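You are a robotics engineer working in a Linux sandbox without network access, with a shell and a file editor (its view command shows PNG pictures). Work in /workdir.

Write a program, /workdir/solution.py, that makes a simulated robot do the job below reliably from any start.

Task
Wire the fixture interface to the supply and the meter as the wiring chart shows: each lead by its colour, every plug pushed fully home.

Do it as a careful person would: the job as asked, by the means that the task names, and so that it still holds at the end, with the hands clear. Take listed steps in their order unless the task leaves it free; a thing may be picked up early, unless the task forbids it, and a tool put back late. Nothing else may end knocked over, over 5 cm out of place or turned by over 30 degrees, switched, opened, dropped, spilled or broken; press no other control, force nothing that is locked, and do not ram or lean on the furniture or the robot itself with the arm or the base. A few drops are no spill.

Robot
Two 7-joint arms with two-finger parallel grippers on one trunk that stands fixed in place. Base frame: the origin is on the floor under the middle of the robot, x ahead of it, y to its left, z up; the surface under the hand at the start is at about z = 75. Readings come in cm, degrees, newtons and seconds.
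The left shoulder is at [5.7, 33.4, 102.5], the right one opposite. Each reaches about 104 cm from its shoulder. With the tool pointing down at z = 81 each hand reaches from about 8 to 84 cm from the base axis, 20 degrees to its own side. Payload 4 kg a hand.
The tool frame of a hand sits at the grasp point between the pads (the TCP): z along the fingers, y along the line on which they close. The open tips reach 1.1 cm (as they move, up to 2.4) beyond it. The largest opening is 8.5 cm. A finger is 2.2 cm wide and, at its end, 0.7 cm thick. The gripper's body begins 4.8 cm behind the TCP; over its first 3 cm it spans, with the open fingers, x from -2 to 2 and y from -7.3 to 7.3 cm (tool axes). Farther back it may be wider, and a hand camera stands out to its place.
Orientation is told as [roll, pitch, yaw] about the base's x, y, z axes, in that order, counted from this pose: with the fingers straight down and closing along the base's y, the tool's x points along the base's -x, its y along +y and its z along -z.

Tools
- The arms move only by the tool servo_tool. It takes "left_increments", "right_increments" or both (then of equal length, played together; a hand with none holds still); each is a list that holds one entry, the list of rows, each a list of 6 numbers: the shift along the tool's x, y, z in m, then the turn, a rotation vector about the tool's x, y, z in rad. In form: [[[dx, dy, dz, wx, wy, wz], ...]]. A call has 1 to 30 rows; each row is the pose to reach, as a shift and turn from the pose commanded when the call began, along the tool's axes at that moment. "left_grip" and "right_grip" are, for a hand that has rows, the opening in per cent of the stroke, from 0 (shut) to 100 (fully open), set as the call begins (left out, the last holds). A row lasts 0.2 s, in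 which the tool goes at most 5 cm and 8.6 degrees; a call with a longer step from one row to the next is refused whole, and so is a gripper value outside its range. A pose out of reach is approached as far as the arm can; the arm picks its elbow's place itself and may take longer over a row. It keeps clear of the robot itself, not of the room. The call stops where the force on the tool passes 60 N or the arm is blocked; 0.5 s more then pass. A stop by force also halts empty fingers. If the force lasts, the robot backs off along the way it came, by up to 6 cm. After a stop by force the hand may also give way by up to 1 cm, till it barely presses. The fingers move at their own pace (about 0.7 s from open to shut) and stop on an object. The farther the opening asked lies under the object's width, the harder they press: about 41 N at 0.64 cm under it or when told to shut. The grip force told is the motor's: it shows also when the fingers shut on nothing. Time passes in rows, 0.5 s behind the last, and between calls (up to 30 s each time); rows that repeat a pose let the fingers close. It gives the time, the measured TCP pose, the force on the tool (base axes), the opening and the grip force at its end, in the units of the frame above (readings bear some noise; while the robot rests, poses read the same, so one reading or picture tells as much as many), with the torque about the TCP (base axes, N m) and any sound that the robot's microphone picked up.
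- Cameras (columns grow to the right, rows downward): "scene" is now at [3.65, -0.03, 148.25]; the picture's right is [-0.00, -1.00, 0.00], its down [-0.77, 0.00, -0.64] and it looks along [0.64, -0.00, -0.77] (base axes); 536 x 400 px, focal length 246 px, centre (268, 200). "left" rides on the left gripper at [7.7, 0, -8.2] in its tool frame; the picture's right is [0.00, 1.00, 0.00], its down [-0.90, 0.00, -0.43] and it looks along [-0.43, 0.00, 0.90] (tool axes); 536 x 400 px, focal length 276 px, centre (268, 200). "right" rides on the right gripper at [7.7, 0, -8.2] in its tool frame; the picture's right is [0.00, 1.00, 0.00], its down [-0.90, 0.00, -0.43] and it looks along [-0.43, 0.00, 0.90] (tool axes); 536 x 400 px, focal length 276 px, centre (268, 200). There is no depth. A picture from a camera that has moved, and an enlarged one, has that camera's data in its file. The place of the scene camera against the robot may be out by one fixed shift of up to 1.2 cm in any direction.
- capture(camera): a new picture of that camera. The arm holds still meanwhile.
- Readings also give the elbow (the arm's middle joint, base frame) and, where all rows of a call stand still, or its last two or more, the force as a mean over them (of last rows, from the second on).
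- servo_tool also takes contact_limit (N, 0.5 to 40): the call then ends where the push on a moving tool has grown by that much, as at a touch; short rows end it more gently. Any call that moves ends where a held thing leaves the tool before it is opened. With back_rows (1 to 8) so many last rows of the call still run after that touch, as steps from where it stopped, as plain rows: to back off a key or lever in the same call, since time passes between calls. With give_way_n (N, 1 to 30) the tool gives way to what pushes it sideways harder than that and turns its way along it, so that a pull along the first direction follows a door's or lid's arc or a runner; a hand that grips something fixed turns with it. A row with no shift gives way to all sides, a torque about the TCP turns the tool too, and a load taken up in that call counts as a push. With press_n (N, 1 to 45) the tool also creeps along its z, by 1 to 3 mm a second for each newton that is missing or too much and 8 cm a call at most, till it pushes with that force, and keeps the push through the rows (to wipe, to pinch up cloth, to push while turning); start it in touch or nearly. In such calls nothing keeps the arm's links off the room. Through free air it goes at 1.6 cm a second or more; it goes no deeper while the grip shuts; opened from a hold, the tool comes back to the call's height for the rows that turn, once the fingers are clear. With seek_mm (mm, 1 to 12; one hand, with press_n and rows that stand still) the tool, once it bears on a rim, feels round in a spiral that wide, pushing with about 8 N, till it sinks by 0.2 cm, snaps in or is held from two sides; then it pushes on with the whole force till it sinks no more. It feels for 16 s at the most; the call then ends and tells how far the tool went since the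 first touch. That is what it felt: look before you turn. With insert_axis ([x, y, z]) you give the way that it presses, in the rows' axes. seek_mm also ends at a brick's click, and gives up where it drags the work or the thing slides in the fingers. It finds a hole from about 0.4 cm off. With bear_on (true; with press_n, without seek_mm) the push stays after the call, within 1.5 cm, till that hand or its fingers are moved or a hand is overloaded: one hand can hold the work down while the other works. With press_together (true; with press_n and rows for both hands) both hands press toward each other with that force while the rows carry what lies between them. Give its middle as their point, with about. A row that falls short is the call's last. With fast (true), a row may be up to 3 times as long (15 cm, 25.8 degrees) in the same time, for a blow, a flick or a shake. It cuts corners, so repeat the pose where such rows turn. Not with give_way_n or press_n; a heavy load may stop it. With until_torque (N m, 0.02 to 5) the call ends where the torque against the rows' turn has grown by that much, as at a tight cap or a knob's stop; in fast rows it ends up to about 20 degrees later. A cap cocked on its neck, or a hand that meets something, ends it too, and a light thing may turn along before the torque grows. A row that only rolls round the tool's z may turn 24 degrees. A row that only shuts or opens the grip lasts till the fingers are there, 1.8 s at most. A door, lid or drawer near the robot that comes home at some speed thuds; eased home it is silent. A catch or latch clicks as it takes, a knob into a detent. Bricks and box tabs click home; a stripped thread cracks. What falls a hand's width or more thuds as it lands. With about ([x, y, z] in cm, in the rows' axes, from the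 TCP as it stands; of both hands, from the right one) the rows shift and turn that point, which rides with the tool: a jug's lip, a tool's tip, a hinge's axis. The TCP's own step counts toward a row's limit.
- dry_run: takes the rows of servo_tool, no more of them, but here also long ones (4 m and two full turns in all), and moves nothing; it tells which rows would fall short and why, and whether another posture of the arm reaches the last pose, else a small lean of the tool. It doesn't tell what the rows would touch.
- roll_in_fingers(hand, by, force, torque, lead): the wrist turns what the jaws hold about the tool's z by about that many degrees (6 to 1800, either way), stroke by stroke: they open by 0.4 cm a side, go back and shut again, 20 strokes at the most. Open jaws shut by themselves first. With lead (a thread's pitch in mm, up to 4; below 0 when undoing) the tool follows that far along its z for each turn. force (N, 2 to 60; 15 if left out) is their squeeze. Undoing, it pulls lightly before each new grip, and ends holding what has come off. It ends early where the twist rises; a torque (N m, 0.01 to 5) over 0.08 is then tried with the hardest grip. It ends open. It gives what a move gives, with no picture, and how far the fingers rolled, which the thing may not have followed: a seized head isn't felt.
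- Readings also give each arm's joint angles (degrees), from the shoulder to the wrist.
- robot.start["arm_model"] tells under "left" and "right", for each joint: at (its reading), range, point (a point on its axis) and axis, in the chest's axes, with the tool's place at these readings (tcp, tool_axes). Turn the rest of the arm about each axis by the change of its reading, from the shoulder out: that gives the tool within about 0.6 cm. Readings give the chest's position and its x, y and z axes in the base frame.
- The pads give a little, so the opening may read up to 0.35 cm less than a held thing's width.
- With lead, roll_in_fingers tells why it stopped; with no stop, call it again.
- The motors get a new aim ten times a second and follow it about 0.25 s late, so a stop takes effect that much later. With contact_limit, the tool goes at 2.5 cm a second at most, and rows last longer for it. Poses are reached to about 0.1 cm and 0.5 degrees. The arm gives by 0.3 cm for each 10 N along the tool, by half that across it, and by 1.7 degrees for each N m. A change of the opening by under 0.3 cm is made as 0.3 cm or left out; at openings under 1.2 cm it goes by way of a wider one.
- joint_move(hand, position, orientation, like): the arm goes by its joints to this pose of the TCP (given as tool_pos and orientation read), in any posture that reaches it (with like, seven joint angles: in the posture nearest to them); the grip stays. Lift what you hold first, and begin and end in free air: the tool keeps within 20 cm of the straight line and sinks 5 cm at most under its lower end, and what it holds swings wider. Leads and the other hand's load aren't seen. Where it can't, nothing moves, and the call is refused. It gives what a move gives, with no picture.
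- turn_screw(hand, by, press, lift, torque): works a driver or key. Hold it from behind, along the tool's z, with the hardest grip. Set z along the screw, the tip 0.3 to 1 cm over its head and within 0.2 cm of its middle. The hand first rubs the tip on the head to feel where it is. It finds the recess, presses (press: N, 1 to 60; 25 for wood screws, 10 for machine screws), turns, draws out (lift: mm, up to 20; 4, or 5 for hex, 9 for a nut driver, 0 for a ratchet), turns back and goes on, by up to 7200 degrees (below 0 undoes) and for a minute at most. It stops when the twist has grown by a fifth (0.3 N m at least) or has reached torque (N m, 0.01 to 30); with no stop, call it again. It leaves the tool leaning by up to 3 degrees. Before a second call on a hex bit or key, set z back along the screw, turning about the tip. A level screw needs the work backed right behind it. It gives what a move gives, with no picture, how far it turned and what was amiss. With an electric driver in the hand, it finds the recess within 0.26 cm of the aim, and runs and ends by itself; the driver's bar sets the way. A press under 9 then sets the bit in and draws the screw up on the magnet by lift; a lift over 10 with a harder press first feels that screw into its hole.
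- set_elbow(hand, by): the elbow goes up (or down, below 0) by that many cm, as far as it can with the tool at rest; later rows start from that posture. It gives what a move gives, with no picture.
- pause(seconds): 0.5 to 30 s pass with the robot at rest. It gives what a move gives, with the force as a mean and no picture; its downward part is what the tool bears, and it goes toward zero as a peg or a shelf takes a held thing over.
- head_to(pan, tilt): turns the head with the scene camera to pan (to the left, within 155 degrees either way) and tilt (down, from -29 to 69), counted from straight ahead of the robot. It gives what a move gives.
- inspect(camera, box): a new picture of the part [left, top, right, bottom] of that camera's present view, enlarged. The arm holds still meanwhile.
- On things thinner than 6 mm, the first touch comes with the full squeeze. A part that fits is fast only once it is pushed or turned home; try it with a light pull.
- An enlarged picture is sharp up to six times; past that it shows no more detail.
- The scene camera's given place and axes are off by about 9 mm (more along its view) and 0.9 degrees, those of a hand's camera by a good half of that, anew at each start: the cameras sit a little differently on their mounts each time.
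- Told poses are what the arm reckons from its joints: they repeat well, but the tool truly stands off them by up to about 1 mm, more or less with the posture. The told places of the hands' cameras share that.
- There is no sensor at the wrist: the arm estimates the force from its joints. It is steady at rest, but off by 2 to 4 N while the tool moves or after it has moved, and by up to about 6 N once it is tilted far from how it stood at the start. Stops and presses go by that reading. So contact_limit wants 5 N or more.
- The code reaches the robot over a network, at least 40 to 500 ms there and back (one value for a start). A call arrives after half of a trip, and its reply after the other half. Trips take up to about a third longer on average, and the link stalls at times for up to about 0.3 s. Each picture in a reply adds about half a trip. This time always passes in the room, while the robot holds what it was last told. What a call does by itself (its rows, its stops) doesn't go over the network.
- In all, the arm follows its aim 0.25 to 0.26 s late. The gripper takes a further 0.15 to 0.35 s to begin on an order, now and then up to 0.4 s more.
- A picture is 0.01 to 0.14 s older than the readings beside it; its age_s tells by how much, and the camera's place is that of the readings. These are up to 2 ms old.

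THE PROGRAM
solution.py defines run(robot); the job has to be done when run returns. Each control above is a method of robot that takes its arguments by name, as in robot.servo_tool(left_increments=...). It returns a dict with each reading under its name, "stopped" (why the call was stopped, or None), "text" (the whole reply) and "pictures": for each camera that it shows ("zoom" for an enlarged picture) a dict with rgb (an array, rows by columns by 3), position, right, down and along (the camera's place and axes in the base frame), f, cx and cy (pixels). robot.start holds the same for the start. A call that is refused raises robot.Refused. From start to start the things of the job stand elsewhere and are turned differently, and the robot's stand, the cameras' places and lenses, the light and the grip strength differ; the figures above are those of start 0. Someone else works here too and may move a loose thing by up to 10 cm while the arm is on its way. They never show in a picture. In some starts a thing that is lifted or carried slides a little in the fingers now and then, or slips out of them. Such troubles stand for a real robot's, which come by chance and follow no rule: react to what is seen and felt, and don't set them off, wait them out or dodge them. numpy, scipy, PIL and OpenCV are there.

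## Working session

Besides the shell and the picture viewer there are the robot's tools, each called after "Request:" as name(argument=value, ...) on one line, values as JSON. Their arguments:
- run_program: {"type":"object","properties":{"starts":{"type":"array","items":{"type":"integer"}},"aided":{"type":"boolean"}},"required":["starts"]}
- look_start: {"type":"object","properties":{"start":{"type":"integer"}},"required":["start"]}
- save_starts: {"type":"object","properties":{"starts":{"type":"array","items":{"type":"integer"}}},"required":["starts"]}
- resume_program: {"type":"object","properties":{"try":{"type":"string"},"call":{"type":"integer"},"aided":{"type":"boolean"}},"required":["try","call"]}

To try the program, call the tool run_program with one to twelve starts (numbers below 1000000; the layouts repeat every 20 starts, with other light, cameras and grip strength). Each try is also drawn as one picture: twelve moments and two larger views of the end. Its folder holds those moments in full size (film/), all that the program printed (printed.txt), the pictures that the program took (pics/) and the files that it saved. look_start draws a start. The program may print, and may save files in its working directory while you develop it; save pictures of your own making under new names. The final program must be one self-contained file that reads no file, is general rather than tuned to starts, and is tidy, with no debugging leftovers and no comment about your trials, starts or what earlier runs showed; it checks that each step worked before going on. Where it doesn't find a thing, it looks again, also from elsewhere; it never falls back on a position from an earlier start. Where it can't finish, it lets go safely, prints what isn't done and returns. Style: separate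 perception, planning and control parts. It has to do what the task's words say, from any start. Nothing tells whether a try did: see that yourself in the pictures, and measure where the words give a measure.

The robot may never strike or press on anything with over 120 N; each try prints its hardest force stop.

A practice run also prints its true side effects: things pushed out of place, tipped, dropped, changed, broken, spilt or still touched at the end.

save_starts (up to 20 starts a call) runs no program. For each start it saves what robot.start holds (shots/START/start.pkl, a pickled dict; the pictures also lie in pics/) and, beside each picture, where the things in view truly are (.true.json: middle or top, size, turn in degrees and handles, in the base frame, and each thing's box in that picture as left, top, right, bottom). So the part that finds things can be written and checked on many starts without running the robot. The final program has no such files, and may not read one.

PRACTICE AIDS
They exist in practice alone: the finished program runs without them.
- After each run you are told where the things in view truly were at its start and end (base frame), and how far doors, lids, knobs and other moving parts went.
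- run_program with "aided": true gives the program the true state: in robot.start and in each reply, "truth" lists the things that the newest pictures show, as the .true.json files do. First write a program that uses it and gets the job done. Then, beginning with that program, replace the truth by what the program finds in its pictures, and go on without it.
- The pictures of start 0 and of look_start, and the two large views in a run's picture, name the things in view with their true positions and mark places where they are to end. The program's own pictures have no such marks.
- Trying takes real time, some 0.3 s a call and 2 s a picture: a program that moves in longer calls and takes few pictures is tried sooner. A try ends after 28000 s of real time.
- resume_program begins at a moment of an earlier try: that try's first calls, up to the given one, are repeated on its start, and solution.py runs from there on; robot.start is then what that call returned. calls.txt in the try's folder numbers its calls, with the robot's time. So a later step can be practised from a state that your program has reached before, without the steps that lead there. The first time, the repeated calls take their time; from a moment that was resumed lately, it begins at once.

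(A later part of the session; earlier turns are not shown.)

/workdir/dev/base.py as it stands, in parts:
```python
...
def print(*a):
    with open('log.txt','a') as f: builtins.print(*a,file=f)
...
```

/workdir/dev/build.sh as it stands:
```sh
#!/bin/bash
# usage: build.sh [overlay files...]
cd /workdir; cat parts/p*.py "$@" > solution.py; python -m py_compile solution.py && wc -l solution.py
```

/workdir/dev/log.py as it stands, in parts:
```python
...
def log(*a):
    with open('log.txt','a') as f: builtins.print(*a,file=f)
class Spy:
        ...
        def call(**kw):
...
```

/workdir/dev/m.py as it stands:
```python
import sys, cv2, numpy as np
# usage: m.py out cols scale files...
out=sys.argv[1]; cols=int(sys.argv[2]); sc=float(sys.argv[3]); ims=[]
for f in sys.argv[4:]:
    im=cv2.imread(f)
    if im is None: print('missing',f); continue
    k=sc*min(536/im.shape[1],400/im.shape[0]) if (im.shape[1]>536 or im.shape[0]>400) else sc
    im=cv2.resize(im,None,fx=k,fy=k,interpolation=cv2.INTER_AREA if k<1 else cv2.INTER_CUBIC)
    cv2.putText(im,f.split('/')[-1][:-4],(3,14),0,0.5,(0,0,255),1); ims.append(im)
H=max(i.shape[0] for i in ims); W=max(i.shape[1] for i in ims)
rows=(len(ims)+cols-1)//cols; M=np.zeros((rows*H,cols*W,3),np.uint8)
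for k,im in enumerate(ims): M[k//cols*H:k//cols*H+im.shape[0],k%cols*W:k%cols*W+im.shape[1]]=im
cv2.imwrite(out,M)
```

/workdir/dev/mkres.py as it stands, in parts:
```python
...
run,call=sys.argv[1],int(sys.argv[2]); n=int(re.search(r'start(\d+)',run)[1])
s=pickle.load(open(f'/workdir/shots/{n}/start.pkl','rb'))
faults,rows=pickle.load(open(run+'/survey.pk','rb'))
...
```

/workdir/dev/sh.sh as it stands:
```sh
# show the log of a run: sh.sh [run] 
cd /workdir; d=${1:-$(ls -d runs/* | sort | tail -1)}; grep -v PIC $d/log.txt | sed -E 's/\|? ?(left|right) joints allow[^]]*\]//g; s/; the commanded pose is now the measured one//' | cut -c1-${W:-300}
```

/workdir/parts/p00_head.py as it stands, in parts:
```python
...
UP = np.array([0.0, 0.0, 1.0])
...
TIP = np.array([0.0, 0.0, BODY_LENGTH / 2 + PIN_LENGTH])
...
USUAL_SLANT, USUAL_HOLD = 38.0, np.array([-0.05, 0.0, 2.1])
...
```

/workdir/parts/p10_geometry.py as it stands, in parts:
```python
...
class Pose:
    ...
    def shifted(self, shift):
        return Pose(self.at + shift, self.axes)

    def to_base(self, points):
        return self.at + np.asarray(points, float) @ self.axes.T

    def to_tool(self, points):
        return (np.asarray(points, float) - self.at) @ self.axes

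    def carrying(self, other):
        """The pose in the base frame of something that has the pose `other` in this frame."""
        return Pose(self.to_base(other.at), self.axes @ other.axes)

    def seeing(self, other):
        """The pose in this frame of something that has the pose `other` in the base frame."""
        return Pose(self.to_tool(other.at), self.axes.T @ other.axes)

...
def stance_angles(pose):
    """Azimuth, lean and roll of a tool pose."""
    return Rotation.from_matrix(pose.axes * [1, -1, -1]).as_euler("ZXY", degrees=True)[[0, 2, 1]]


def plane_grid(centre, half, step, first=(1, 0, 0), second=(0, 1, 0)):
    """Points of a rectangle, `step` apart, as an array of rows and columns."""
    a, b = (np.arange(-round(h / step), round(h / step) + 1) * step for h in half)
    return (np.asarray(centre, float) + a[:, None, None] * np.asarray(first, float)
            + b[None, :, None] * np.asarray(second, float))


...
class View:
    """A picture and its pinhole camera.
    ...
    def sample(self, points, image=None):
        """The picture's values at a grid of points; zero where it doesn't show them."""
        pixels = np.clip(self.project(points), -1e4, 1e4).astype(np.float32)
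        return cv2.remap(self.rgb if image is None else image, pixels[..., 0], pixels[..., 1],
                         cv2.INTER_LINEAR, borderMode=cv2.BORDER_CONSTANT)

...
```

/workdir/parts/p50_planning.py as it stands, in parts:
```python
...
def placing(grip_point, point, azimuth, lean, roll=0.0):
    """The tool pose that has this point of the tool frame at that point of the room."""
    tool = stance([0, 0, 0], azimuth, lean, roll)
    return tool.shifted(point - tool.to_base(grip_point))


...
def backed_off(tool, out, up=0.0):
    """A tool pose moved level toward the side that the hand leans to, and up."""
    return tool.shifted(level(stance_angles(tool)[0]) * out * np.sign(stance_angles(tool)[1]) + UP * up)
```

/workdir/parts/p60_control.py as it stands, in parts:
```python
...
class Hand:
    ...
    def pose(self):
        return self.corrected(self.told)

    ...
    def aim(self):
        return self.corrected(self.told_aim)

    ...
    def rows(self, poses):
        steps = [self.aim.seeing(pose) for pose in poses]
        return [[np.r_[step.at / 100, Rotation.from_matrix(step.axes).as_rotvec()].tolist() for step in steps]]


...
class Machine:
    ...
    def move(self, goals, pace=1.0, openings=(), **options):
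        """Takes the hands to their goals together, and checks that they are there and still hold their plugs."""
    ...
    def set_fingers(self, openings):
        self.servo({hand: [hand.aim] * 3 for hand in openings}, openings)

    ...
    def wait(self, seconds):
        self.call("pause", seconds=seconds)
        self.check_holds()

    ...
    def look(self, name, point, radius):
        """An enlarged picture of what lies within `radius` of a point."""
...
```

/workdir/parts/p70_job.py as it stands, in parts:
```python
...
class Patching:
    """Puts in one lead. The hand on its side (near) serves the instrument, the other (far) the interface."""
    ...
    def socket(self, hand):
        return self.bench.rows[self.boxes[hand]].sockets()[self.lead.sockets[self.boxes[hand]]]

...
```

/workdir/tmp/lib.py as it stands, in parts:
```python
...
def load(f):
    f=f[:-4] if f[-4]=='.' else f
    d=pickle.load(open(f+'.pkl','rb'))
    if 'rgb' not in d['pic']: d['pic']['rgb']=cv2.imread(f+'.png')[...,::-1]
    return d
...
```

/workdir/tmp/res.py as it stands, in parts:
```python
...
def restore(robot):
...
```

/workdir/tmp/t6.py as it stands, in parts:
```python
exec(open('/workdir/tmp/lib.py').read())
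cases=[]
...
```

```bash
cd /workdir; tail -6 runs/023_start2/log.txt | cut -c1-700; grep -h press_n runs/022_start4/log.txt | head -2 | cut -c1-700; W=300 dev/sh.sh runs/022_start2 | sed -n 58,66p
```

```text
8 PIC 008__left
  STATE after seek truth [0.01 0.05 1.64] tilt 3 T [-0.23, 0.07, -0.37] F [3.7, 0.0, 7.3]
9 servo t 173.7 r30 {'press_n': 24} L [71.83,1.47,83.34] [0.0,-41.1,-86.8] F[-3.7,3.4,23.5] w1.28/30 J[22,66,33,54,-75,75,-72] left joints allow a turn about the tool's z of: [250.0, -100.0]
10 PIC 010__left
  STATE after truth [0.01 0.05 1.54] tilt 3 T [-0.24, 0.21, -0.39] F [-3.7, 3.4, 23.5]
11 servo t 176.4 r32  L [71.77,1.41,83.64] [-0.2,-40.0,-86.2] F[5.4,-4.1,-2.6] w1.28/29 J[22,65,33,54,-74,75,-73] left joints allow a turn about the tool's z of: [300.0, -100.0]
77 servo t 135.2 r91 {'press_n': 24, 'seek_mm': 6} R [48.4,10.98,82.87] [-0.4,-41.0,-0.1] F[1.5,-1.3,3.3] w1.29/33 J[84,50,33,97,32,22,85] right joints allow a turn about the tool's z of: [130.0, -110.0] | the right tool went since the first touch: [-0.05, 0.03, -0.96] | heard: snap | stopped in row 5 (right hand): it sank and bears again, or is held from two sides; the commanded pose is now the measured one
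78 servo t 139.3 r96 {'press_n': 24, 'seek_mm': 6} L [61.54,4.88,82.47] [-0.3,-40.2,-90.2] F[-0.5,1.3,2.3] w1.29/33 J[29,58,41,81,-80,77,-51] left joints allow a turn about the tool's z of: [230.0, -120.0] | the left tool went since the first touch: [-0.05, 0.18, -1.35] | heard: snap | stopped in row 5 (left hand): it sank and bears again, or is held from two sides; the commanded pose is now the measured one
65 servo t 119.6 r67  R [55.11,17.79,87.33] [0.0,-40.0,44.8] F[-0.7,-0.7,0.2] w3.92/0 J[43,43,-4,92,37,5,143]
66 servo t 121.5 r68 {'right_grip': 0.0} R [55.1,17.79,87.34] [0.0,-40.0,44.8] F[-0.7,-0.7,0.0] w1.28/30 J[43,43,-4,92,37,5,143]
67 servo t 123.4 r70  R [55.11,17.76,92.35] [0.0,-40.0,44.8] F[-0.6,-1.1,-0.8] w1.28/30 J[38,39,-12,89,36,14,146]
   HOLD right [-0.16 -0.05  2.03] slant 37.1 w 1.28 ready True
>> black measure_hold left
68 servo t 127.1 r74  L [58.92,24.47,96.86] [-0.3,-38.7,-82.5] F[1.7,0.9,0.6] w1.32/30 J[14,41,47,85,-64,89,-52] R [50.63,15.48,100.15] [0.1,-37.2,0.0] F[-0.6,0.5,-1.4] w1.28/30 J[69,37,14,73,29,53,105] 
   FIT find_held black q0.85 [58.99 22.55 95.09] tilt 0.2 az 98 err [-0.01 -0.05  0.  ] tilt 0 cpu 0.5
   HOLD left [-0.43  0.    2.44] slant 38.6 w 1.32 ready True
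>> black measure_hold right
```

```bash
cd /workdir; cat > dev/e9.py <<'E'
def dev_run(robot):
    m,b,leads=restore(robot); p=Patching(m,b,leads['black'],[]); h=p.near
    ax=lambda:(h.aim.axes.T@-UP).tolist()
    def state(tag):
        m.look(h.name,p.socket(h)+UP*2,4)
        t=min([t for t in robot.truth if t['name']=='black patch plug'],key=lambda t:np.linalg.norm(t['centre']-p.socket(h)))
        log('  STATE',tag,'truth',np.array(t['centre'])-p.socket(h),'tilt',t['tilt'],'T',robot.last[h.name+'_torque'],'F',robot.last[h.name+'_force'])
    def raw(rows,**k):
        return m.call('servo_tool',**{h.name+'_increments':rows},**k)
    def ups(n,dz=.4):
        for i in range(n): raw([[np.r_[h.told.axes.T@UP*dz/100,0,0,0].tolist()]*2])
    def back():
        h.told_aim=h.told; m.move({h:h.aim.shifted(UP*1)},pace=.1); m.move({h:home},pace=.3)
    home=h.aim
    log('PLAIN'); raw([[[0]*6]*15],press_n=24,insert_axis=ax()); state('after'); m.wait(.5); log(robot.last['left_tool_pos'],robot.last['left_force']); raw([[[0]*6]*2]); ups(7); back()
    log('SEEK+ROCK'); raw([[[0]*6]*5],press_n=24,seek_mm=6,insert_axis=ax(),about=h.hold.to_base(TIP).tolist()); state('after seek')
    pivot=h.told.to_tool(p.socket(h)-UP*.5).tolist()
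    for a in (3,-3):
        raw([[[0]*6]*6+[[0,0,0,0,np.radians(a*s),0] for s in (.2,.4,.6,.8,1,1,1)]],press_n=22,insert_axis=ax(),about=pivot); state('rock')
    ups(9); back()
E
dev/build.sh dev/log.py tmp/res.py dev/e9.py dev/trace.py
```

```text
1540 solution.py
```

Request:
resume_program(try="022_start2", call=78, aided=true)

```text
start 2: the program ran to its end; ended at 192 s after 33 calls; force stops 0; side effects: patch black a is still touched; patch black b is still touched; picture: runs/024_start2/film.png
truly, at the start (base frame, cm): yellow patch lead middle [66.5, 32.0, 75.3]; yellow patch plug middle [66.1, 23.1, 75.6], turned -168.0 degrees; yellow patch plug middle [70.2, 23.9, 75.6], turned -168.0 degrees; red patch lead middle [51.4, 29.9, 75.3]; red patch plug middle [49.0, 21.3, 75.6], turned 178.0 degrees; red patch plug middle [53.2, 21.1, 75.6], turned 178.0 degrees; orange patch lead middle [81.5, 26.5, 75.3]; orange patch plug middle [82.6, 17.6, 75.6], turned -159.0 degrees; orange patch plug middle [86.5, 19.1, 75.6], turned -160.0 degrees; black patch lead middle [57.9, 25.1, 75.3]; black patch plug middle [56.8, 16.3, 75.6], turned -174.0 degrees; black patch plug middle [60.9, 16.7, 75.6], turned -174.0 degrees; blue patch lead middle [69.0, -37.6, 75.3]; blue patch plug middle [68.1, -28.7, 75.6], turned -8.0 degrees; blue patch plug middle [72.3, -29.2, 75.6], turned -8.0 degrees; green patch lead middle [50.3, -27.9, 75.3]
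truly, at the end (base frame, cm): yellow patch lead middle [66.5, 32.0, 75.3]; yellow patch plug middle [66.1, 23.1, 75.6], turned -168.0 degrees; yellow patch plug middle [70.2, 23.9, 75.6], turned -168.0 degrees; red patch lead middle [51.4, 29.9, 75.3]; red patch plug middle [49.0, 21.3, 75.6], turned 178.0 degrees; red patch plug middle [53.2, 21.1, 75.6], turned 178.0 degrees; orange patch lead middle [81.5, 26.5, 75.3]; orange patch plug middle [82.6, 17.6, 75.6], turned -159.0 degrees; orange patch plug middle [86.5, 19.1, 75.6], turned -160.0 degrees; black patch lead middle [65.5, 2.2, 90.3]; black patch plug middle [59.4, 5.8, 82.9], turned 90.0 degrees; black patch plug middle [71.7, -0.4, 83.1], turned 7.0 degrees; green patch lead middle [50.3, -27.9, 75.3]; green patch plug middle [48.3, -19.2, 75.6], turned -1.0 degrees; green patch plug middle [52.5, -19.2, 75.6], turned -1.0 degrees; purple patch lead middle [56.0, -37.7, 75.3]
```

```bash
cd /workdir; W=330 dev/sh.sh | sed -E 's/J\[[^]]*\]//; s/.about.: \[[^]]*\]/about/'
```

```text
PLAIN
1 servo t 147.5 r5 {'press_n': 24} L [71.71,1.3,82.9] [0.5,-40.4,-83.3] F[-8.3,4.8,23.6] w1.32/30  | heard: snap
  STATE after truth [ 0.01 -0.05  1.14] tilt 1 T [-0.45, 0.2, -0.23] F [-8.3, 4.8, 23.6]
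3 pause t 149.0 r6 {'seconds': 0.5} 
[71.71, 1.29, 82.9] [-8.3, 4.8, 23.5]
4 servo t 150.1 r7  L [71.71,1.29,82.9] [0.5,-40.5,-83.3] F[-8.2,4.6,23.4] w1.32/30 
5 servo t 151.2 r8  L [71.71,1.28,82.91] [0.4,-40.3,-83.2] F[-6.2,3.6,19.0] w1.32/30 
6 servo t 152.2 r9  L [71.71,1.27,82.91] [0.4,-40.2,-83.0] F[-4.3,2.3,14.2] w1.32/30 
7 servo t 153.3 r9  L [71.71,1.26,82.92] [0.3,-40.0,-82.9] F[-2.4,1.2,9.3] w1.32/30 
8 servo t 154.4 r10  L [71.71,1.25,82.92] [0.2,-39.8,-82.8] F[-0.4,0.1,4.7] w1.28/30 
9 servo t 155.5 r11  L [71.69,1.22,82.92] [0.2,-39.6,-82.6] F[1.5,-1.1,0.0] w1.28/29 
10 servo t 156.6 r12  L [71.69,1.21,82.93] [0.1,-39.4,-82.5] F[2.9,-2.0,-3.4] w1.28/30 
11 servo t 157.7 r13  L [71.68,1.21,83.12] [0.1,-39.3,-82.4] F[4.4,-3.1,-7.0] w1.28/30 
12 servo t 159.5 r15  L [71.71,1.44,84.73] [0.1,-39.3,-82.5] F[1.3,0.9,1.1] w1.28/30  | heard: pop
13 servo t 160.8 r16  L [71.76,1.68,85.77] [0.1,-39.3,-82.6] F[1.4,-0.2,0.4] w1.28/30 
SEEK+ROCK
14 servo t 171.4 r26 {'press_n': 24, 'seek_mm': 6, about} L [71.66,1.24,82.85] [0.7,-40.5,-83.3] F[2.1,0.6,1.0] w1.28/30  | the left tool went since the first touch: [-0.11, -0.44, -1.48] | heard: snap | stopped in row 5 (left hand): it sank
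  STATE after seek truth [-0.09 -0.05  1.14] tilt 0 T [-0.08, 0.09, -0.19] F [2.1, 0.6, 1.0]
16 servo t 175.0 r30 {'press_n': 22, about} L [71.72,1.09,82.89] [0.8,-38.6,-83.5] F[-6.2,6.7,22.3] w1.32/30 
  STATE rock truth [ 0.01 -0.15  1.14] tilt 2 T [-0.38, 0.43, -0.54] F [-6.2, 6.7, 22.3]
18 servo t 178.6 r33 {'press_n': 22, about} L [71.7,1.23,82.8] [1.1,-41.1,-84.1] F[-7.4,4.9,20.7] w1.32/30 
  STATE rock truth [ 0.01 -0.05  1.14] tilt 0 T [-0.15, 0.06, -0.28] F [-7.4, 4.9, 20.7]
20 servo t 179.9 r35  L [71.7,1.22,82.8] [1.1,-41.0,-84.0] F[-6.1,4.1,17.0] w1.32/30 
21 servo t 181.0 r35  L [71.7,1.21,82.81] [1.0,-40.9,-83.9] F[-4.2,3.0,12.2] w1.32/30 
22 servo t 182.1 r36  L [71.7,1.2,82.82] [0.9,-40.7,-83.8] F[-2.3,1.9,7.6] w1.32/30 
23 servo t 183.2 r37  L [71.69,1.18,82.83] [0.9,-40.4,-83.6] F[-0.3,1.2,3.3] w1.32/29 
24 servo t 184.3 r38  L [71.68,1.17,82.85] [0.9,-40.0,-83.5] F[1.7,0.8,-4.4] w1.28/30 
25 servo t 185.4 r39  L [71.69,1.11,84.12] [1.2,-40.5,-84.0] F[-0.3,2.3,2.3] w1.28/30  | heard: pop
26 servo t 186.4 r40  L [71.74,0.94,84.24] [1.1,-40.7,-83.9] F[2.3,-1.4,2.5] w1.28/30 
27 servo t 187.5 r41  L [71.75,1.18,84.3] [0.9,-40.3,-83.7] F[1.9,1.5,-0.2] w1.28/30 
28 servo t 188.6 r42  L [71.74,1.17,84.79] [0.9,-40.3,-83.7] F[0.4,1.0,-1.1] w1.28/30 
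29 servo t 190.5 r43  L [71.7,1.18,85.79] [0.9,-40.3,-83.7] F[1.0,-0.4,-1.9] w1.28/30 
30 servo t 191.8 r44  L [71.7,1.42,85.03] [-0.3,-39.3,-82.3] F[0.7,0.2,-0.1] w1.28/30 
```

```bash
cd /workdir; cat > dev/e9.py <<'E'
def dev_run(robot):
    m,b,leads=restore(robot); p=Patching(m,b,leads['black'],[])
    def truth(h):
        m.look(h.name,p.socket(h)+UP*2,4)
        t=min([t for t in robot.truth if t['name']=='black patch plug'],key=lambda t:np.linalg.norm(t['centre']-p.socket(h)))
        return f"{np.array(t['centre'])-p.socket(h)} tilt {t['tilt']}"
    def raw(h,rows,**k):
        return m.call('servo_tool',**{h.name+'_increments':rows},**k)
    for h,tilt in ((p.far,0),(p.near,-2),(p.near,1),(p.far,3),(p.far,-3)):
        home=h.aim; tip=h.hold.to_base(TIP); az,lean,_=stance_angles(home)
        st=placing(tip,home.to_base(tip),az,lean+tilt); m.move({h:st},pace=.3); out=[]; log('  TRIAL',h.name,tilt,truth(h))
        for k in range(1,26):
            g=st.shifted(-UP*(.8+k*.15)); r=raw(h,h.rows([g]*2)); h.told_aim=h.told_aim.carrying(h.aim.seeing(g))
            F=r[h.name+'_force']; out.append(f"{st.at[2]-h.pose.at[2]-.7:.2f}:{F[2]:.0f}"+('S' if 'snap' in r['text'] else ''))
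            if F[2]>25 or 'snap' in r['text']: break
        log('  PROFILE',*out,F,truth(h))
        m.move({h:st.shifted(UP*1)},pace=.1); m.move({h:home},pace=.3)
E
dev/build.sh dev/log.py tmp/res.py dev/e9.py dev/trace.py
```

```text
1537 solution.py
```

Request:
resume_program(try="022_start2", call=78, aided=true)

```text
start 2: the program ran to its end; ended at 260 s after 104 calls; force stops 0; side effects: patch black a is still touched; patch black b is still touched; picture: runs/025_start2/film.png
truly, at the start (base frame, cm): yellow patch lead middle [66.5, 32.0, 75.3]; yellow patch plug middle [66.1, 23.1, 75.6], turned -168.0 degrees; yellow patch plug middle [70.2, 23.9, 75.6], turned -168.0 degrees; red patch lead middle [51.4, 29.9, 75.3]; red patch plug middle [49.0, 21.3, 75.6], turned 178.0 degrees; red patch plug middle [53.2, 21.1, 75.6], turned 178.0 degrees; orange patch lead middle [81.5, 26.5, 75.3]; orange patch plug middle [82.6, 17.6, 75.6], turned -159.0 degrees; orange patch plug middle [86.5, 19.1, 75.6], turned -160.0 degrees; black patch lead middle [57.9, 25.1, 75.3]; black patch plug middle [56.8, 16.3, 75.6], turned -174.0 degrees; black patch plug middle [60.9, 16.7, 75.6], turned -174.0 degrees; blue patch lead middle [69.0, -37.6, 75.3]; blue patch plug middle [68.1, -28.7, 75.6], turned -8.0 degrees; blue patch plug middle [72.3, -29.2, 75.6], turned -8.0 degrees; green patch lead middle [50.3, -27.9, 75.3]
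truly, at the end (base frame, cm): yellow patch lead middle [66.5, 32.0, 75.3]; yellow patch plug middle [66.1, 23.1, 75.6], turned -168.0 degrees; yellow patch plug middle [70.2, 23.9, 75.6], turned -168.0 degrees; red patch lead middle [51.4, 29.9, 75.3]; red patch plug middle [49.0, 21.3, 75.6], turned 178.0 degrees; red patch plug middle [53.2, 21.1, 75.6], turned 178.0 degrees; orange patch lead middle [81.5, 26.5, 75.3]; orange patch plug middle [82.6, 17.6, 75.6], turned -159.0 degrees; orange patch plug middle [86.5, 19.1, 75.6], turned -160.0 degrees; black patch lead middle [65.7, 2.2, 90.3]; black patch plug middle [59.6, 5.8, 83.0], turned 91.0 degrees; black patch plug middle [71.7, -0.5, 82.9], turned 7.0 degrees; green patch lead middle [50.3, -27.9, 75.3]; green patch plug middle [48.3, -19.2, 75.6], turned -1.0 degrees; green patch plug middle [52.5, -19.2, 75.6], turned -1.0 degrees; purple patch lead middle [56.0, -37.7, 75.3]
```

```bash
cd /workdir; W=330 dev/sh.sh | grep -E "^  "
```

```text
  TRIAL right 0 [-0.13 -0.12  3.14] tilt 1
  PROFILE 0.16:1 0.28:2 0.38:3 0.41:4 0.70:3 0.73:4 0.78:6 0.82:7 0.86:10 0.87:10 0.94:12 1.36:8S [1.8, -2.6, 8.1] [-0.13 -0.02  1.14] tilt 2
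  TRIAL left -2 [0.01 0.05 3.24] tilt 0
  PROFILE 0.19:-0 0.21:1 0.34:4 0.38:5 0.44:6 0.72:6 0.75:8 0.80:9 0.84:10 0.85:11 0.88:12 0.94:14 0.98:16 1.38:12S [-0.8, -0.3, 12.4] [ 0.01 -0.05  1.14] tilt 1
  TRIAL left 1 [0.01 0.15 3.14] tilt 3
  PROFILE 0.17:1 0.27:3 0.32:4 0.39:5 0.70:5 0.70:6 0.71:9 0.71:10 0.75:12 0.77:13 0.79:14 0.82:15 0.86:18 0.88:19 0.89:20 0.95:22 1.01:23 1.44:20S [-5.5, 1.9, 20.2] [ 0.01 -0.05  1.14] tilt 1
  TRIAL right 3 [-0.33 -0.12  3.14] tilt 4
  PROFILE 0.21:0 0.30:2 0.36:4 0.38:5 0.65:4 0.66:7 0.66:10 0.66:12 0.66:14 0.67:15 0.71:18 0.74:19 0.76:21 0.85:22 1.42:14S [-1.0, -1.4, 14.2] [-0.13 -0.02  1.14] tilt 2
  TRIAL right -3 [-0.03 -0.02  3.24] tilt 5
  PROFILE 0.25:0 0.35:3 0.38:4 0.43:6 0.51:7 0.75:6 0.75:7 0.75:10 0.75:12 0.76:14 0.76:16 0.77:18 0.80:19 0.82:21 0.86:23 0.90:25 0.91:26 [-7.6, -6.0, 26.3] [-0.03 -0.02  1.64] tilt 4
```

```bash
cd /workdir; grep -h "out of reach" runs/022_start1/log.txt | sed -n '1p;2p;3p' | sed -E 's/.*(out of reach)/\1/' | cut -c1-300; python - <<'E'
import glob,pickle,re,numpy as np
for run in sorted(glob.glob('runs/022_*'))+sorted(glob.glob('runs/019_*')):
    out=[]
    for f in sorted(glob.glob(run+'/*comeoversockets*.pkl')):
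        d=pickle.load(open(f,'rb')); c=f.split('/')[-1].split('_')[1]; h=d['camera']
        T=[t for t in d['truth'] or [] if t['name']==c+' patch plug']
        if T:
            t=min(T,key=lambda t:np.linalg.norm(np.array(t['centre'])-d['read'][h+'_tool_pos'])); out.append(f"{c[:2]}{h[0]}{t['tilt']}")
    print(run,*out)
E
```

```text
out of reach, approached as far as the arm can: row 2 (row 2: the arm would meet the other arm; short by 2.1 cm and 0.0 degrees) | right joints allow a turn about the tool's z of: [0.0, -190.0]
out of reach, approached as far as the arm can: row 5 (row 5: the arm would meet the robot's body; short by 0.9 cm and 0.0 degrees) | left joints allow a turn about the tool's z of: [20.0, -360.0] | right joints allow a turn about the tool's z of: [120.0, -300.0]
out of reach, approached as far as the arm can: row 2 (row 2: the arm would meet the robot's body; short by 1.5 cm and 0.0 degrees) | left joints allow a turn about the tool's z of: [0.0, -360.0]
runs/022_start1 bll0 blr1 bll1 blr1 orl0 orr0 rel0 rer1 yel0 yer1 blr0 bll0
runs/022_start2 bll0 blr1 bll0 blr1 orl0 orr0 rel1 rer0 yel0 yer0
runs/022_start3 bll0 blr0 orl0 orr1 rel0 rer0 yel0 yer1 blr0 bll4 blr1 bll0
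runs/022_start4 bll0 blr0 orl0 orr1 rel0 rer0 yel0 yer0 blr0 bll1
runs/019_start0
```

```bash
cd /workdir; W=260 dev/sh.sh runs/022_start3 | grep -A400 -m1 ">> purple pick_up" | grep -v -E "pause|find_hanging" | sed -E 's/ F\[[^]]*\]//g; s/ r[0-9]+ / /' | sed -n '16,62p' | cut -c1-230; ls runs/022_start3/*purple_catch*.png
```

```text
   HOLD right [-0.43 -0.05  2.36] slant 38.0 w 1.29 ready True
>> purple hoist right
450 servo t 794.0  R [43.26,-24.99,110.57] [0.0,15.2,-83.9] w1.29/35 J[-20,11,-25,86,-10,84,93]
451 servo t 798.1  R [49.45,-30.06,110.52] [-0.2,7.6,-156.9] w1.33/36 J[-9,12,-14,82,0,78,18]
452 servo t 802.3  R [55.49,-35.13,110.5] [0.2,0.0,129.9] w1.33/34 J[-2,25,0,62,0,92,-47]
>> purple catch left
>> purple watch_hanging left
453 servo t 805.7 {'left_grip': 45.9} L [37.32,-18.65,102.54] [-0.1,-24.9,-39.7] w3.89/0 J[83,27,32,83,-9,49,166]
454 servo t 807.5 {'left_grip': 45.9} L [43.53,-23.85,99.58] [-0.2,-24.9,-39.7] w3.89/0 J[71,37,20,68,-6,51,165]
461 servo t 813.5  L [44.85,-26.64,87.39] [0.2,-39.9,-45.0] w3.89/0 J[70,44,15,90,8,8,154]
   FIT fit_plug purple q0.95 [ 50.78 -32.67  85.86] tilt 8.4 az 33  cpu 0.0
   FIT fit_plug purple q0.95 [ 50.77 -32.67  85.86] tilt 8.5 az 33  cpu 0.0
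   FIT fit_plug purple q0.95 [ 50.78 -32.67  85.85] tilt 8.4 az 32  cpu 0.0
463 servo t 815.8  L [49.86,-31.64,87.31] [0.2,-39.8,-45.0] w3.89/0 J[64,51,9,73,9,17,156]
464 servo t 817.4 {'left_grip': 0.0} L [49.86,-31.63,87.31] [0.2,-39.8,-45.0] w1.33/35 J[64,51,9,73,9,17,156]
465 servo t 819.1  L [49.87,-31.64,92.31] [0.2,-39.9,-45.0] w1.33/35 J[63,47,7,70,10,23,157]
   HOLD left [-0.07 -0.03  2.07] slant 46.8 w 1.33 ready True
>> purple measure_hold right
466 servo t 822.5  L [47.05,-23.48,100.1] [0.5,-46.7,-0.2] w1.33/35 J[91,50,43,65,12,52,108] R [55.54,-32.32,96.69] [0.1,-38.2,89.6] w1.33/35 J[-20,36,0,81,-36,79,-57] 
   FIT find_held purple q0.98 [ 55.51 -30.39  95.18] tilt 2.9 az -92  cpu 0.4
   HOLD right [-0.59  0.07  2.38] slant 41.0 w 1.33 ready True
>> purple measure_hold left
469 servo t 824.8  L [47.02,-23.38,96.54] [0.4,-46.7,-0.3] w1.33/35 J[92,52,44,68,11,48,106] R [55.63,-32.55,100.19] [0.2,-41.2,89.5] w1.33/35 J[-22,36,0,78,-37,84,-58] 
   FIT find_held purple q0.96 [ 48.71 -23.43  95.3 ] tilt 2.9 az 179  cpu 0.4
   HOLD left [-0.26 -0.02  2.14] slant 49.5 w 1.33 ready False
>> purple let_hang left
472 servo t 827.8  L [47.85,-28.93,91.26] [0.2,-45.1,-25.3] w1.33/35 J[83,50,31,77,15,23,122]
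473 servo t 831.5  R [55.77,-35.23,110.82] [0.3,-0.2,129.9] w1.29/35 J[-2,26,0,61,0,93,-47]
474 servo t 833.3 {'left_grip': 45.9} L [47.86,-28.93,91.28] [0.2,-45.1,-25.3] w3.89/0 J[83,50,31,77,15,23,122]
475 servo t 835.5  L [41.52,-26.01,91.31] [0.2,-45.2,-25.3] w3.89/0 J[94,46,37,89,19,19,114]
>> purple catch left
>> purple watch_hanging left
476 servo t 837.5 {'left_grip': 45.9} L [43.48,-23.84,99.6] [-0.1,-25.0,-40.0] w3.89/0 J[61,37,2,68,8,51,156]
489 servo t 847.7  L [45.17,-26.51,88.1] [0.2,-32.0,-44.9] w3.89/0 J[62,44,4,80,12,24,154]
   FIT fit_plug purple q0.94 [ 51.18 -32.65  86.16] tilt 10.1 az 29  cpu 0.0
   FIT fit_plug purple q0.94 [ 51.18 -32.65  86.16] tilt 10.1 az 29  cpu 0.0
   FIT fit_plug purple q0.94 [ 51.18 -32.65  86.16] tilt 10.1 az 29  cpu 0.0
491 servo t 850.0  L [50.48,-31.77,87.78] [0.2,-31.9,-45.2] w3.89/0 J[59,53,1,60,9,34,160]
492 servo t 851.8 {'left_grip': 0.0} L [50.43,-31.76,87.78] [0.2,-31.9,-45.2] w0.0/28 J[59,53,1,61,9,34,160]
SETBACK catch the fingers didn't close on the plug
>> purple regroup
493 servo t 853.6 {'left_grip': 30.6} L [50.43,-31.76,87.78] [0.2,-31.9,-45.2] w2.59/0 J[59,53,1,61,9,34,160]
494 servo t 855.5  L [46.21,-27.54,89.8] [0.2,-32.0,-45.2] w2.59/0 J[61,44,3,76,11,28,156]
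495 servo t 857.3  L [46.21,-27.56,99.97] [0.2,-32.0,-45.2] w2.59/0 J[60,39,1,67,10,43,160]
496 servo t 861.1  L [44.08,25.08,110.0] [0.0,-0.3,19.8] w2.59/0 J[31,10,24,85,-4,84,153]
497 joint t 863.9 {'hand': 'left'} L [43.97,24.96,110.02] [0.3,0.2,19.8] w2.59/0 J[-2,11,-18,84,3,85,144] 
>> purple hoist right
runs/022_start3/462_purple_catch_left.png
runs/022_start3/490_purple_catch_left.png
runs/022_start3/507_purple_catch_left.png
runs/022_start3/524_purple_catch_left.png
runs/022_start3/541_purple_catch_left.png
runs/022_start3/575_purple_catch_left.png
runs/022_start3/614_purple_catch_left.png
runs/022_start3/646_purple_catch_left.png
```

```bash
cd /workdir; W=260 dev/sh.sh runs/022_start3 | sed -n '/^476 /,/^491 /p' | grep FIT | cut -c1-100; python dev/m.py tmp/a.png 4 0.6 runs/022_start3/{460,462,488,490}_purple*.png runs/022_start3/{507,524,541,575}_purple*.png
```

```text
   FIT find_hanging purple q0.90 [ 49.51 -32.51  86.8 ] tilt 3.4 az 31  cpu 0.1
   FIT find_hanging purple q0.87 [ 49.12 -31.37  86.62] tilt 8.6 az 27  cpu 0.1
   FIT find_hanging purple q0.88 [ 49.24 -31.63  86.61] tilt 7.7 az 27  cpu 0.1
   FIT find_hanging purple q0.92 [ 51.14 -32.61  86.21] tilt 7.6 az 29  cpu 0.1
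   FIT find_hanging purple q0.90 [ 50.98 -32.45  86.39] tilt 6.8 az 30  cpu 0.1
   FIT find_hanging purple q0.91 [ 50.93 -32.4   86.44] tilt 6.7 az 30  cpu 0.1
   FIT fit_plug purple q0.94 [ 51.18 -32.65  86.16] tilt 10.1 az 29  cpu 0.0
   FIT fit_plug purple q0.94 [ 51.18 -32.65  86.16] tilt 10.1 az 29  cpu 0.0
   FIT fit_plug purple q0.94 [ 51.18 -32.65  86.16] tilt 10.1 az 29  cpu 0.0
```

View /workdir/tmp/a.png

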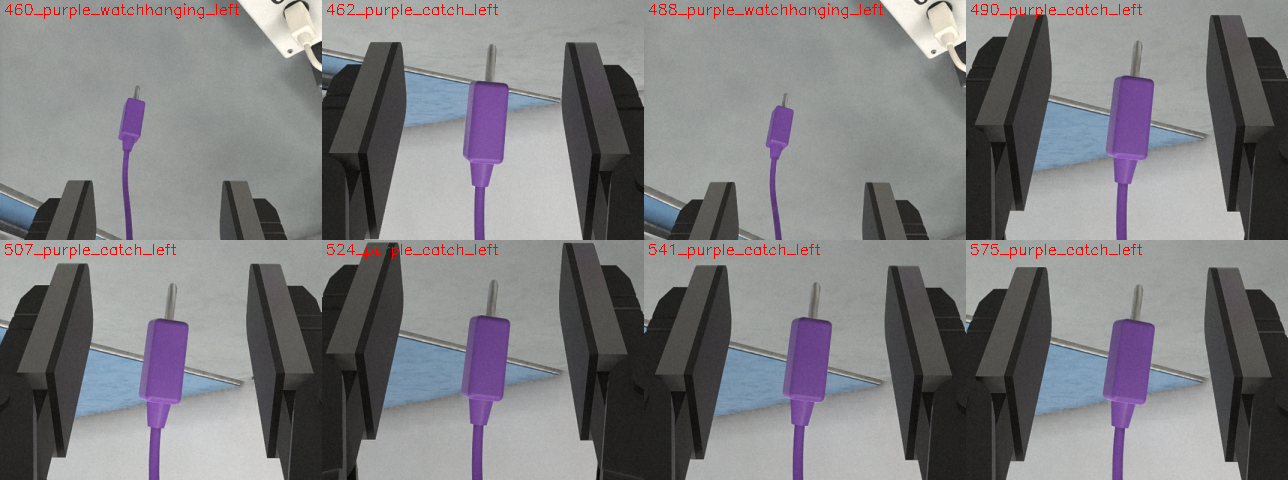

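```bash
cd /workdir; python dev/mkres.py runs/022_start3 490; cat > dev/e9.py <<'E'
def dev_run(robot):
    m,b,leads=restore(robot); p=Patching(m,b,leads['purple'],[]); h=p.far
    P=np.array([51.18,-32.65,86.16]); goal=placing(USUAL_HOLD,P,-225,32)
    for out in (3,1.5,0):
        m.move({h:backed_off(goal,out)},pace=.3); m.look('left',P,5); m.look('scene',P+UP*5,9); m.look('right',P+UP*5,9)
    for w in (2.6,1.6,0):
        m.set_fingers({h:w}); m.look('left',P,5)
E
dev/build.sh dev/log.py tmp/res.py dev/e9.py dev/trace.py
```

```text
runs/022_start3/490_purple_catch_left.pkl ['right']
1527 solution.py
```

Request:
resume_program(try="022_start3", call=490)

```text
start 3: the program ran to its end; ended at 859 s after 21 calls; force stops 0; side effects: patch purple a is still touched; patch purple b is still touched; patch purple is still touched; picture: runs/026_start3/film.png
truly, at the start (base frame, cm): yellow patch lead middle [63.3, 26.2, 75.3]; yellow patch plug middle [60.7, 17.7, 75.6], turned 177.0 degrees; yellow patch plug middle [64.8, 17.4, 75.6], turned 177.0 degrees; red patch lead middle [45.8, 21.0, 75.3]; red patch plug middle [43.2, 12.5, 75.6], turned 177.0 degrees; red patch plug middle [47.4, 12.2, 75.6], turned 177.0 degrees; orange patch lead middle [68.8, 30.1, 75.3]; orange patch plug middle [69.4, 21.1, 75.6], turned -162.0 degrees; orange patch plug middle [73.4, 22.4, 75.6], turned -162.0 degrees; black patch lead middle [53.1, 30.0, 75.3]; black patch plug middle [52.8, 21.1, 75.6], turned -169.0 degrees; black patch plug middle [56.9, 21.9, 75.6], turned -169.0 degrees; blue patch lead middle [66.6, -40.9, 75.3]; blue patch plug middle [61.4, -33.6, 75.6], turned 22.0 degrees; blue patch plug middle [65.3, -32.0,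 75.6], turned 22.0 degrees; green patch lead middle [40.8, -38.8, 75.3]
truly, at the end (base frame, cm): yellow patch lead middle [61.8, 3.5, 87.1]; yellow patch plug middle [65.3, 10.1, 80.9], turned -1.0 degrees; yellow patch plug middle [54.5, 2.5, 80.9], turned 90.0 degrees; red patch lead middle [59.8, 5.9, 88.7]; red patch plug middle [65.3, 6.7, 80.9], turned -2.0 degrees; red patch plug middle [54.5, 9.3, 80.9], turned 88.0 degrees; orange patch lead middle [62.1, -3.8, 85.7]; orange patch plug middle [65.3, 3.3, 80.9], turned -1.0 degrees; orange patch plug middle [54.5, -4.3, 80.9], turned 90.0 degrees; black patch lead middle [60.0, 3.4, 88.5]; black patch plug middle [54.5, 5.9, 80.9], turned 179.0 degrees; black patch plug middle [65.2, -0.1, 80.9], turned -2.0 degrees; blue patch lead middle [60.1, -8.5, 86.1]; blue patch plug middle [66.6, -10.2, 80.9], turned -179.0 degrees; blue patch plug middle [54.5, -14.5, 80.9], turned 91.0 degrees; green patch lead middle [62.2, -7.5, 87.0]
```

```bash
cd /workdir; d=$(ls -d runs/* | tail -1); W=200 dev/sh.sh; python dev/m.py tmp/a.png 6 0.5 $d/0*.png
```

```text
1 servo t 850.1 r2  L [48.34,-29.67,87.78] [-0.1,-31.6,-45.2] F[0.5,1.0,0.5] w3.89/0 J[59,50,1,69,11,30,157]
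5 servo t 852.1 r4  L [49.38,-30.73,87.83] [-0.2,-31.7,-45.2] F[-0.6,-0.1,0.8] w3.89/0 J[59,51,2,65,9,32,160]
9 servo t 854.0 r6  L [50.41,-31.85,87.8] [-0.1,-31.6,-45.2] F[0.4,1.8,0.5] w3.89/0 J[58,54,1,60,8,34,161]
13 servo t 855.9 r9 {'left_grip': 30.6} L [50.41,-31.85,87.84] [-0.2,-31.7,-45.2] F[0.3,1.8,0.6] w2.59/0 J[58,54,1,60,8,34,161]
15 servo t 857.6 r11 {'left_grip': 18.8} L [50.41,-31.85,87.84] [-0.2,-31.7,-45.2] F[0.3,1.9,0.5] w1.59/0 J[58,54,1,60,8,34,161]
17 servo t 859.3 r12 {'left_grip': 0.0} L [50.41,-31.85,87.84] [-0.2,-31.7,-45.2] F[0.3,1.8,0.5] w1.37/35 J[58,54,1,60,8,34,161]
```

View /workdir/tmp/a.png

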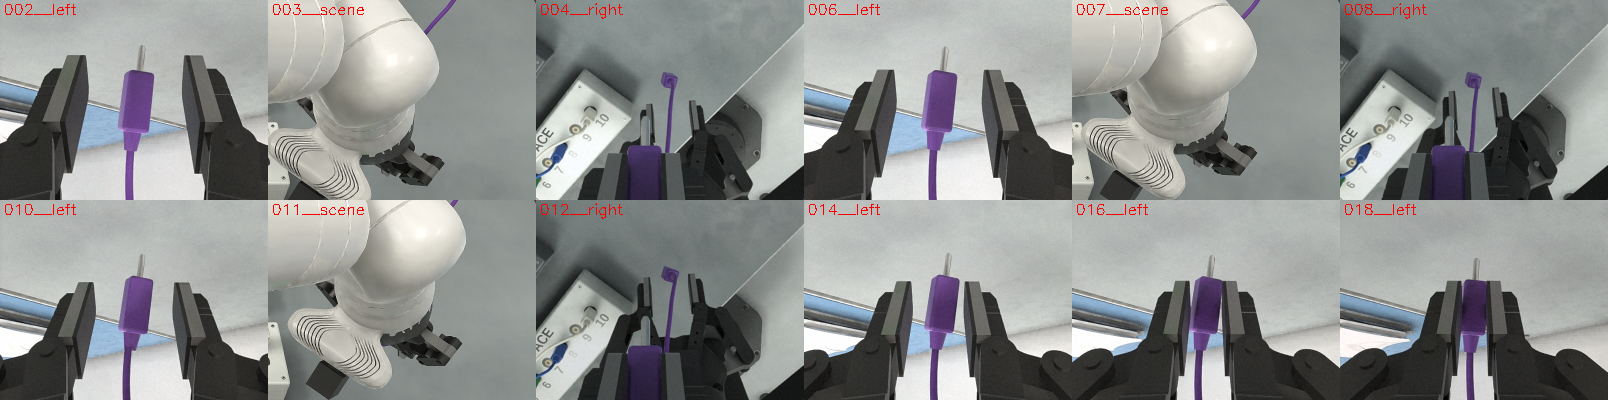

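```bash
cd /workdir; python - <<'E'
import pickle,json,numpy as np,cv2
exec(open('tmp/lib.py').read())
ims=[]
for n in range(20):
    s=pickle.load(open(f'shots/{n}/start.pkl','rb')); v=View(s['pictures']['scene'])
    g=plane_grid([55,0,75],(42,66),0.5,(-1,0,0),(0,-1,0)); im=v.sample(g)[...,::-1].astype(np.uint8).copy()
    for x in (20,30,40): cv2.line(im,(120,int((97-x)*2)),(144,int((97-x)*2)),(0,0,255),1)
    cv2.putText(im,str(n),(3,14),0,.5,(0,0,255),1); ims.append(im)
cv2.imwrite('tmp/a.png',np.vstack([np.hstack(ims[i:i+5]) for i in range(0,20,5)]))
E
```

```text
(no output)
```

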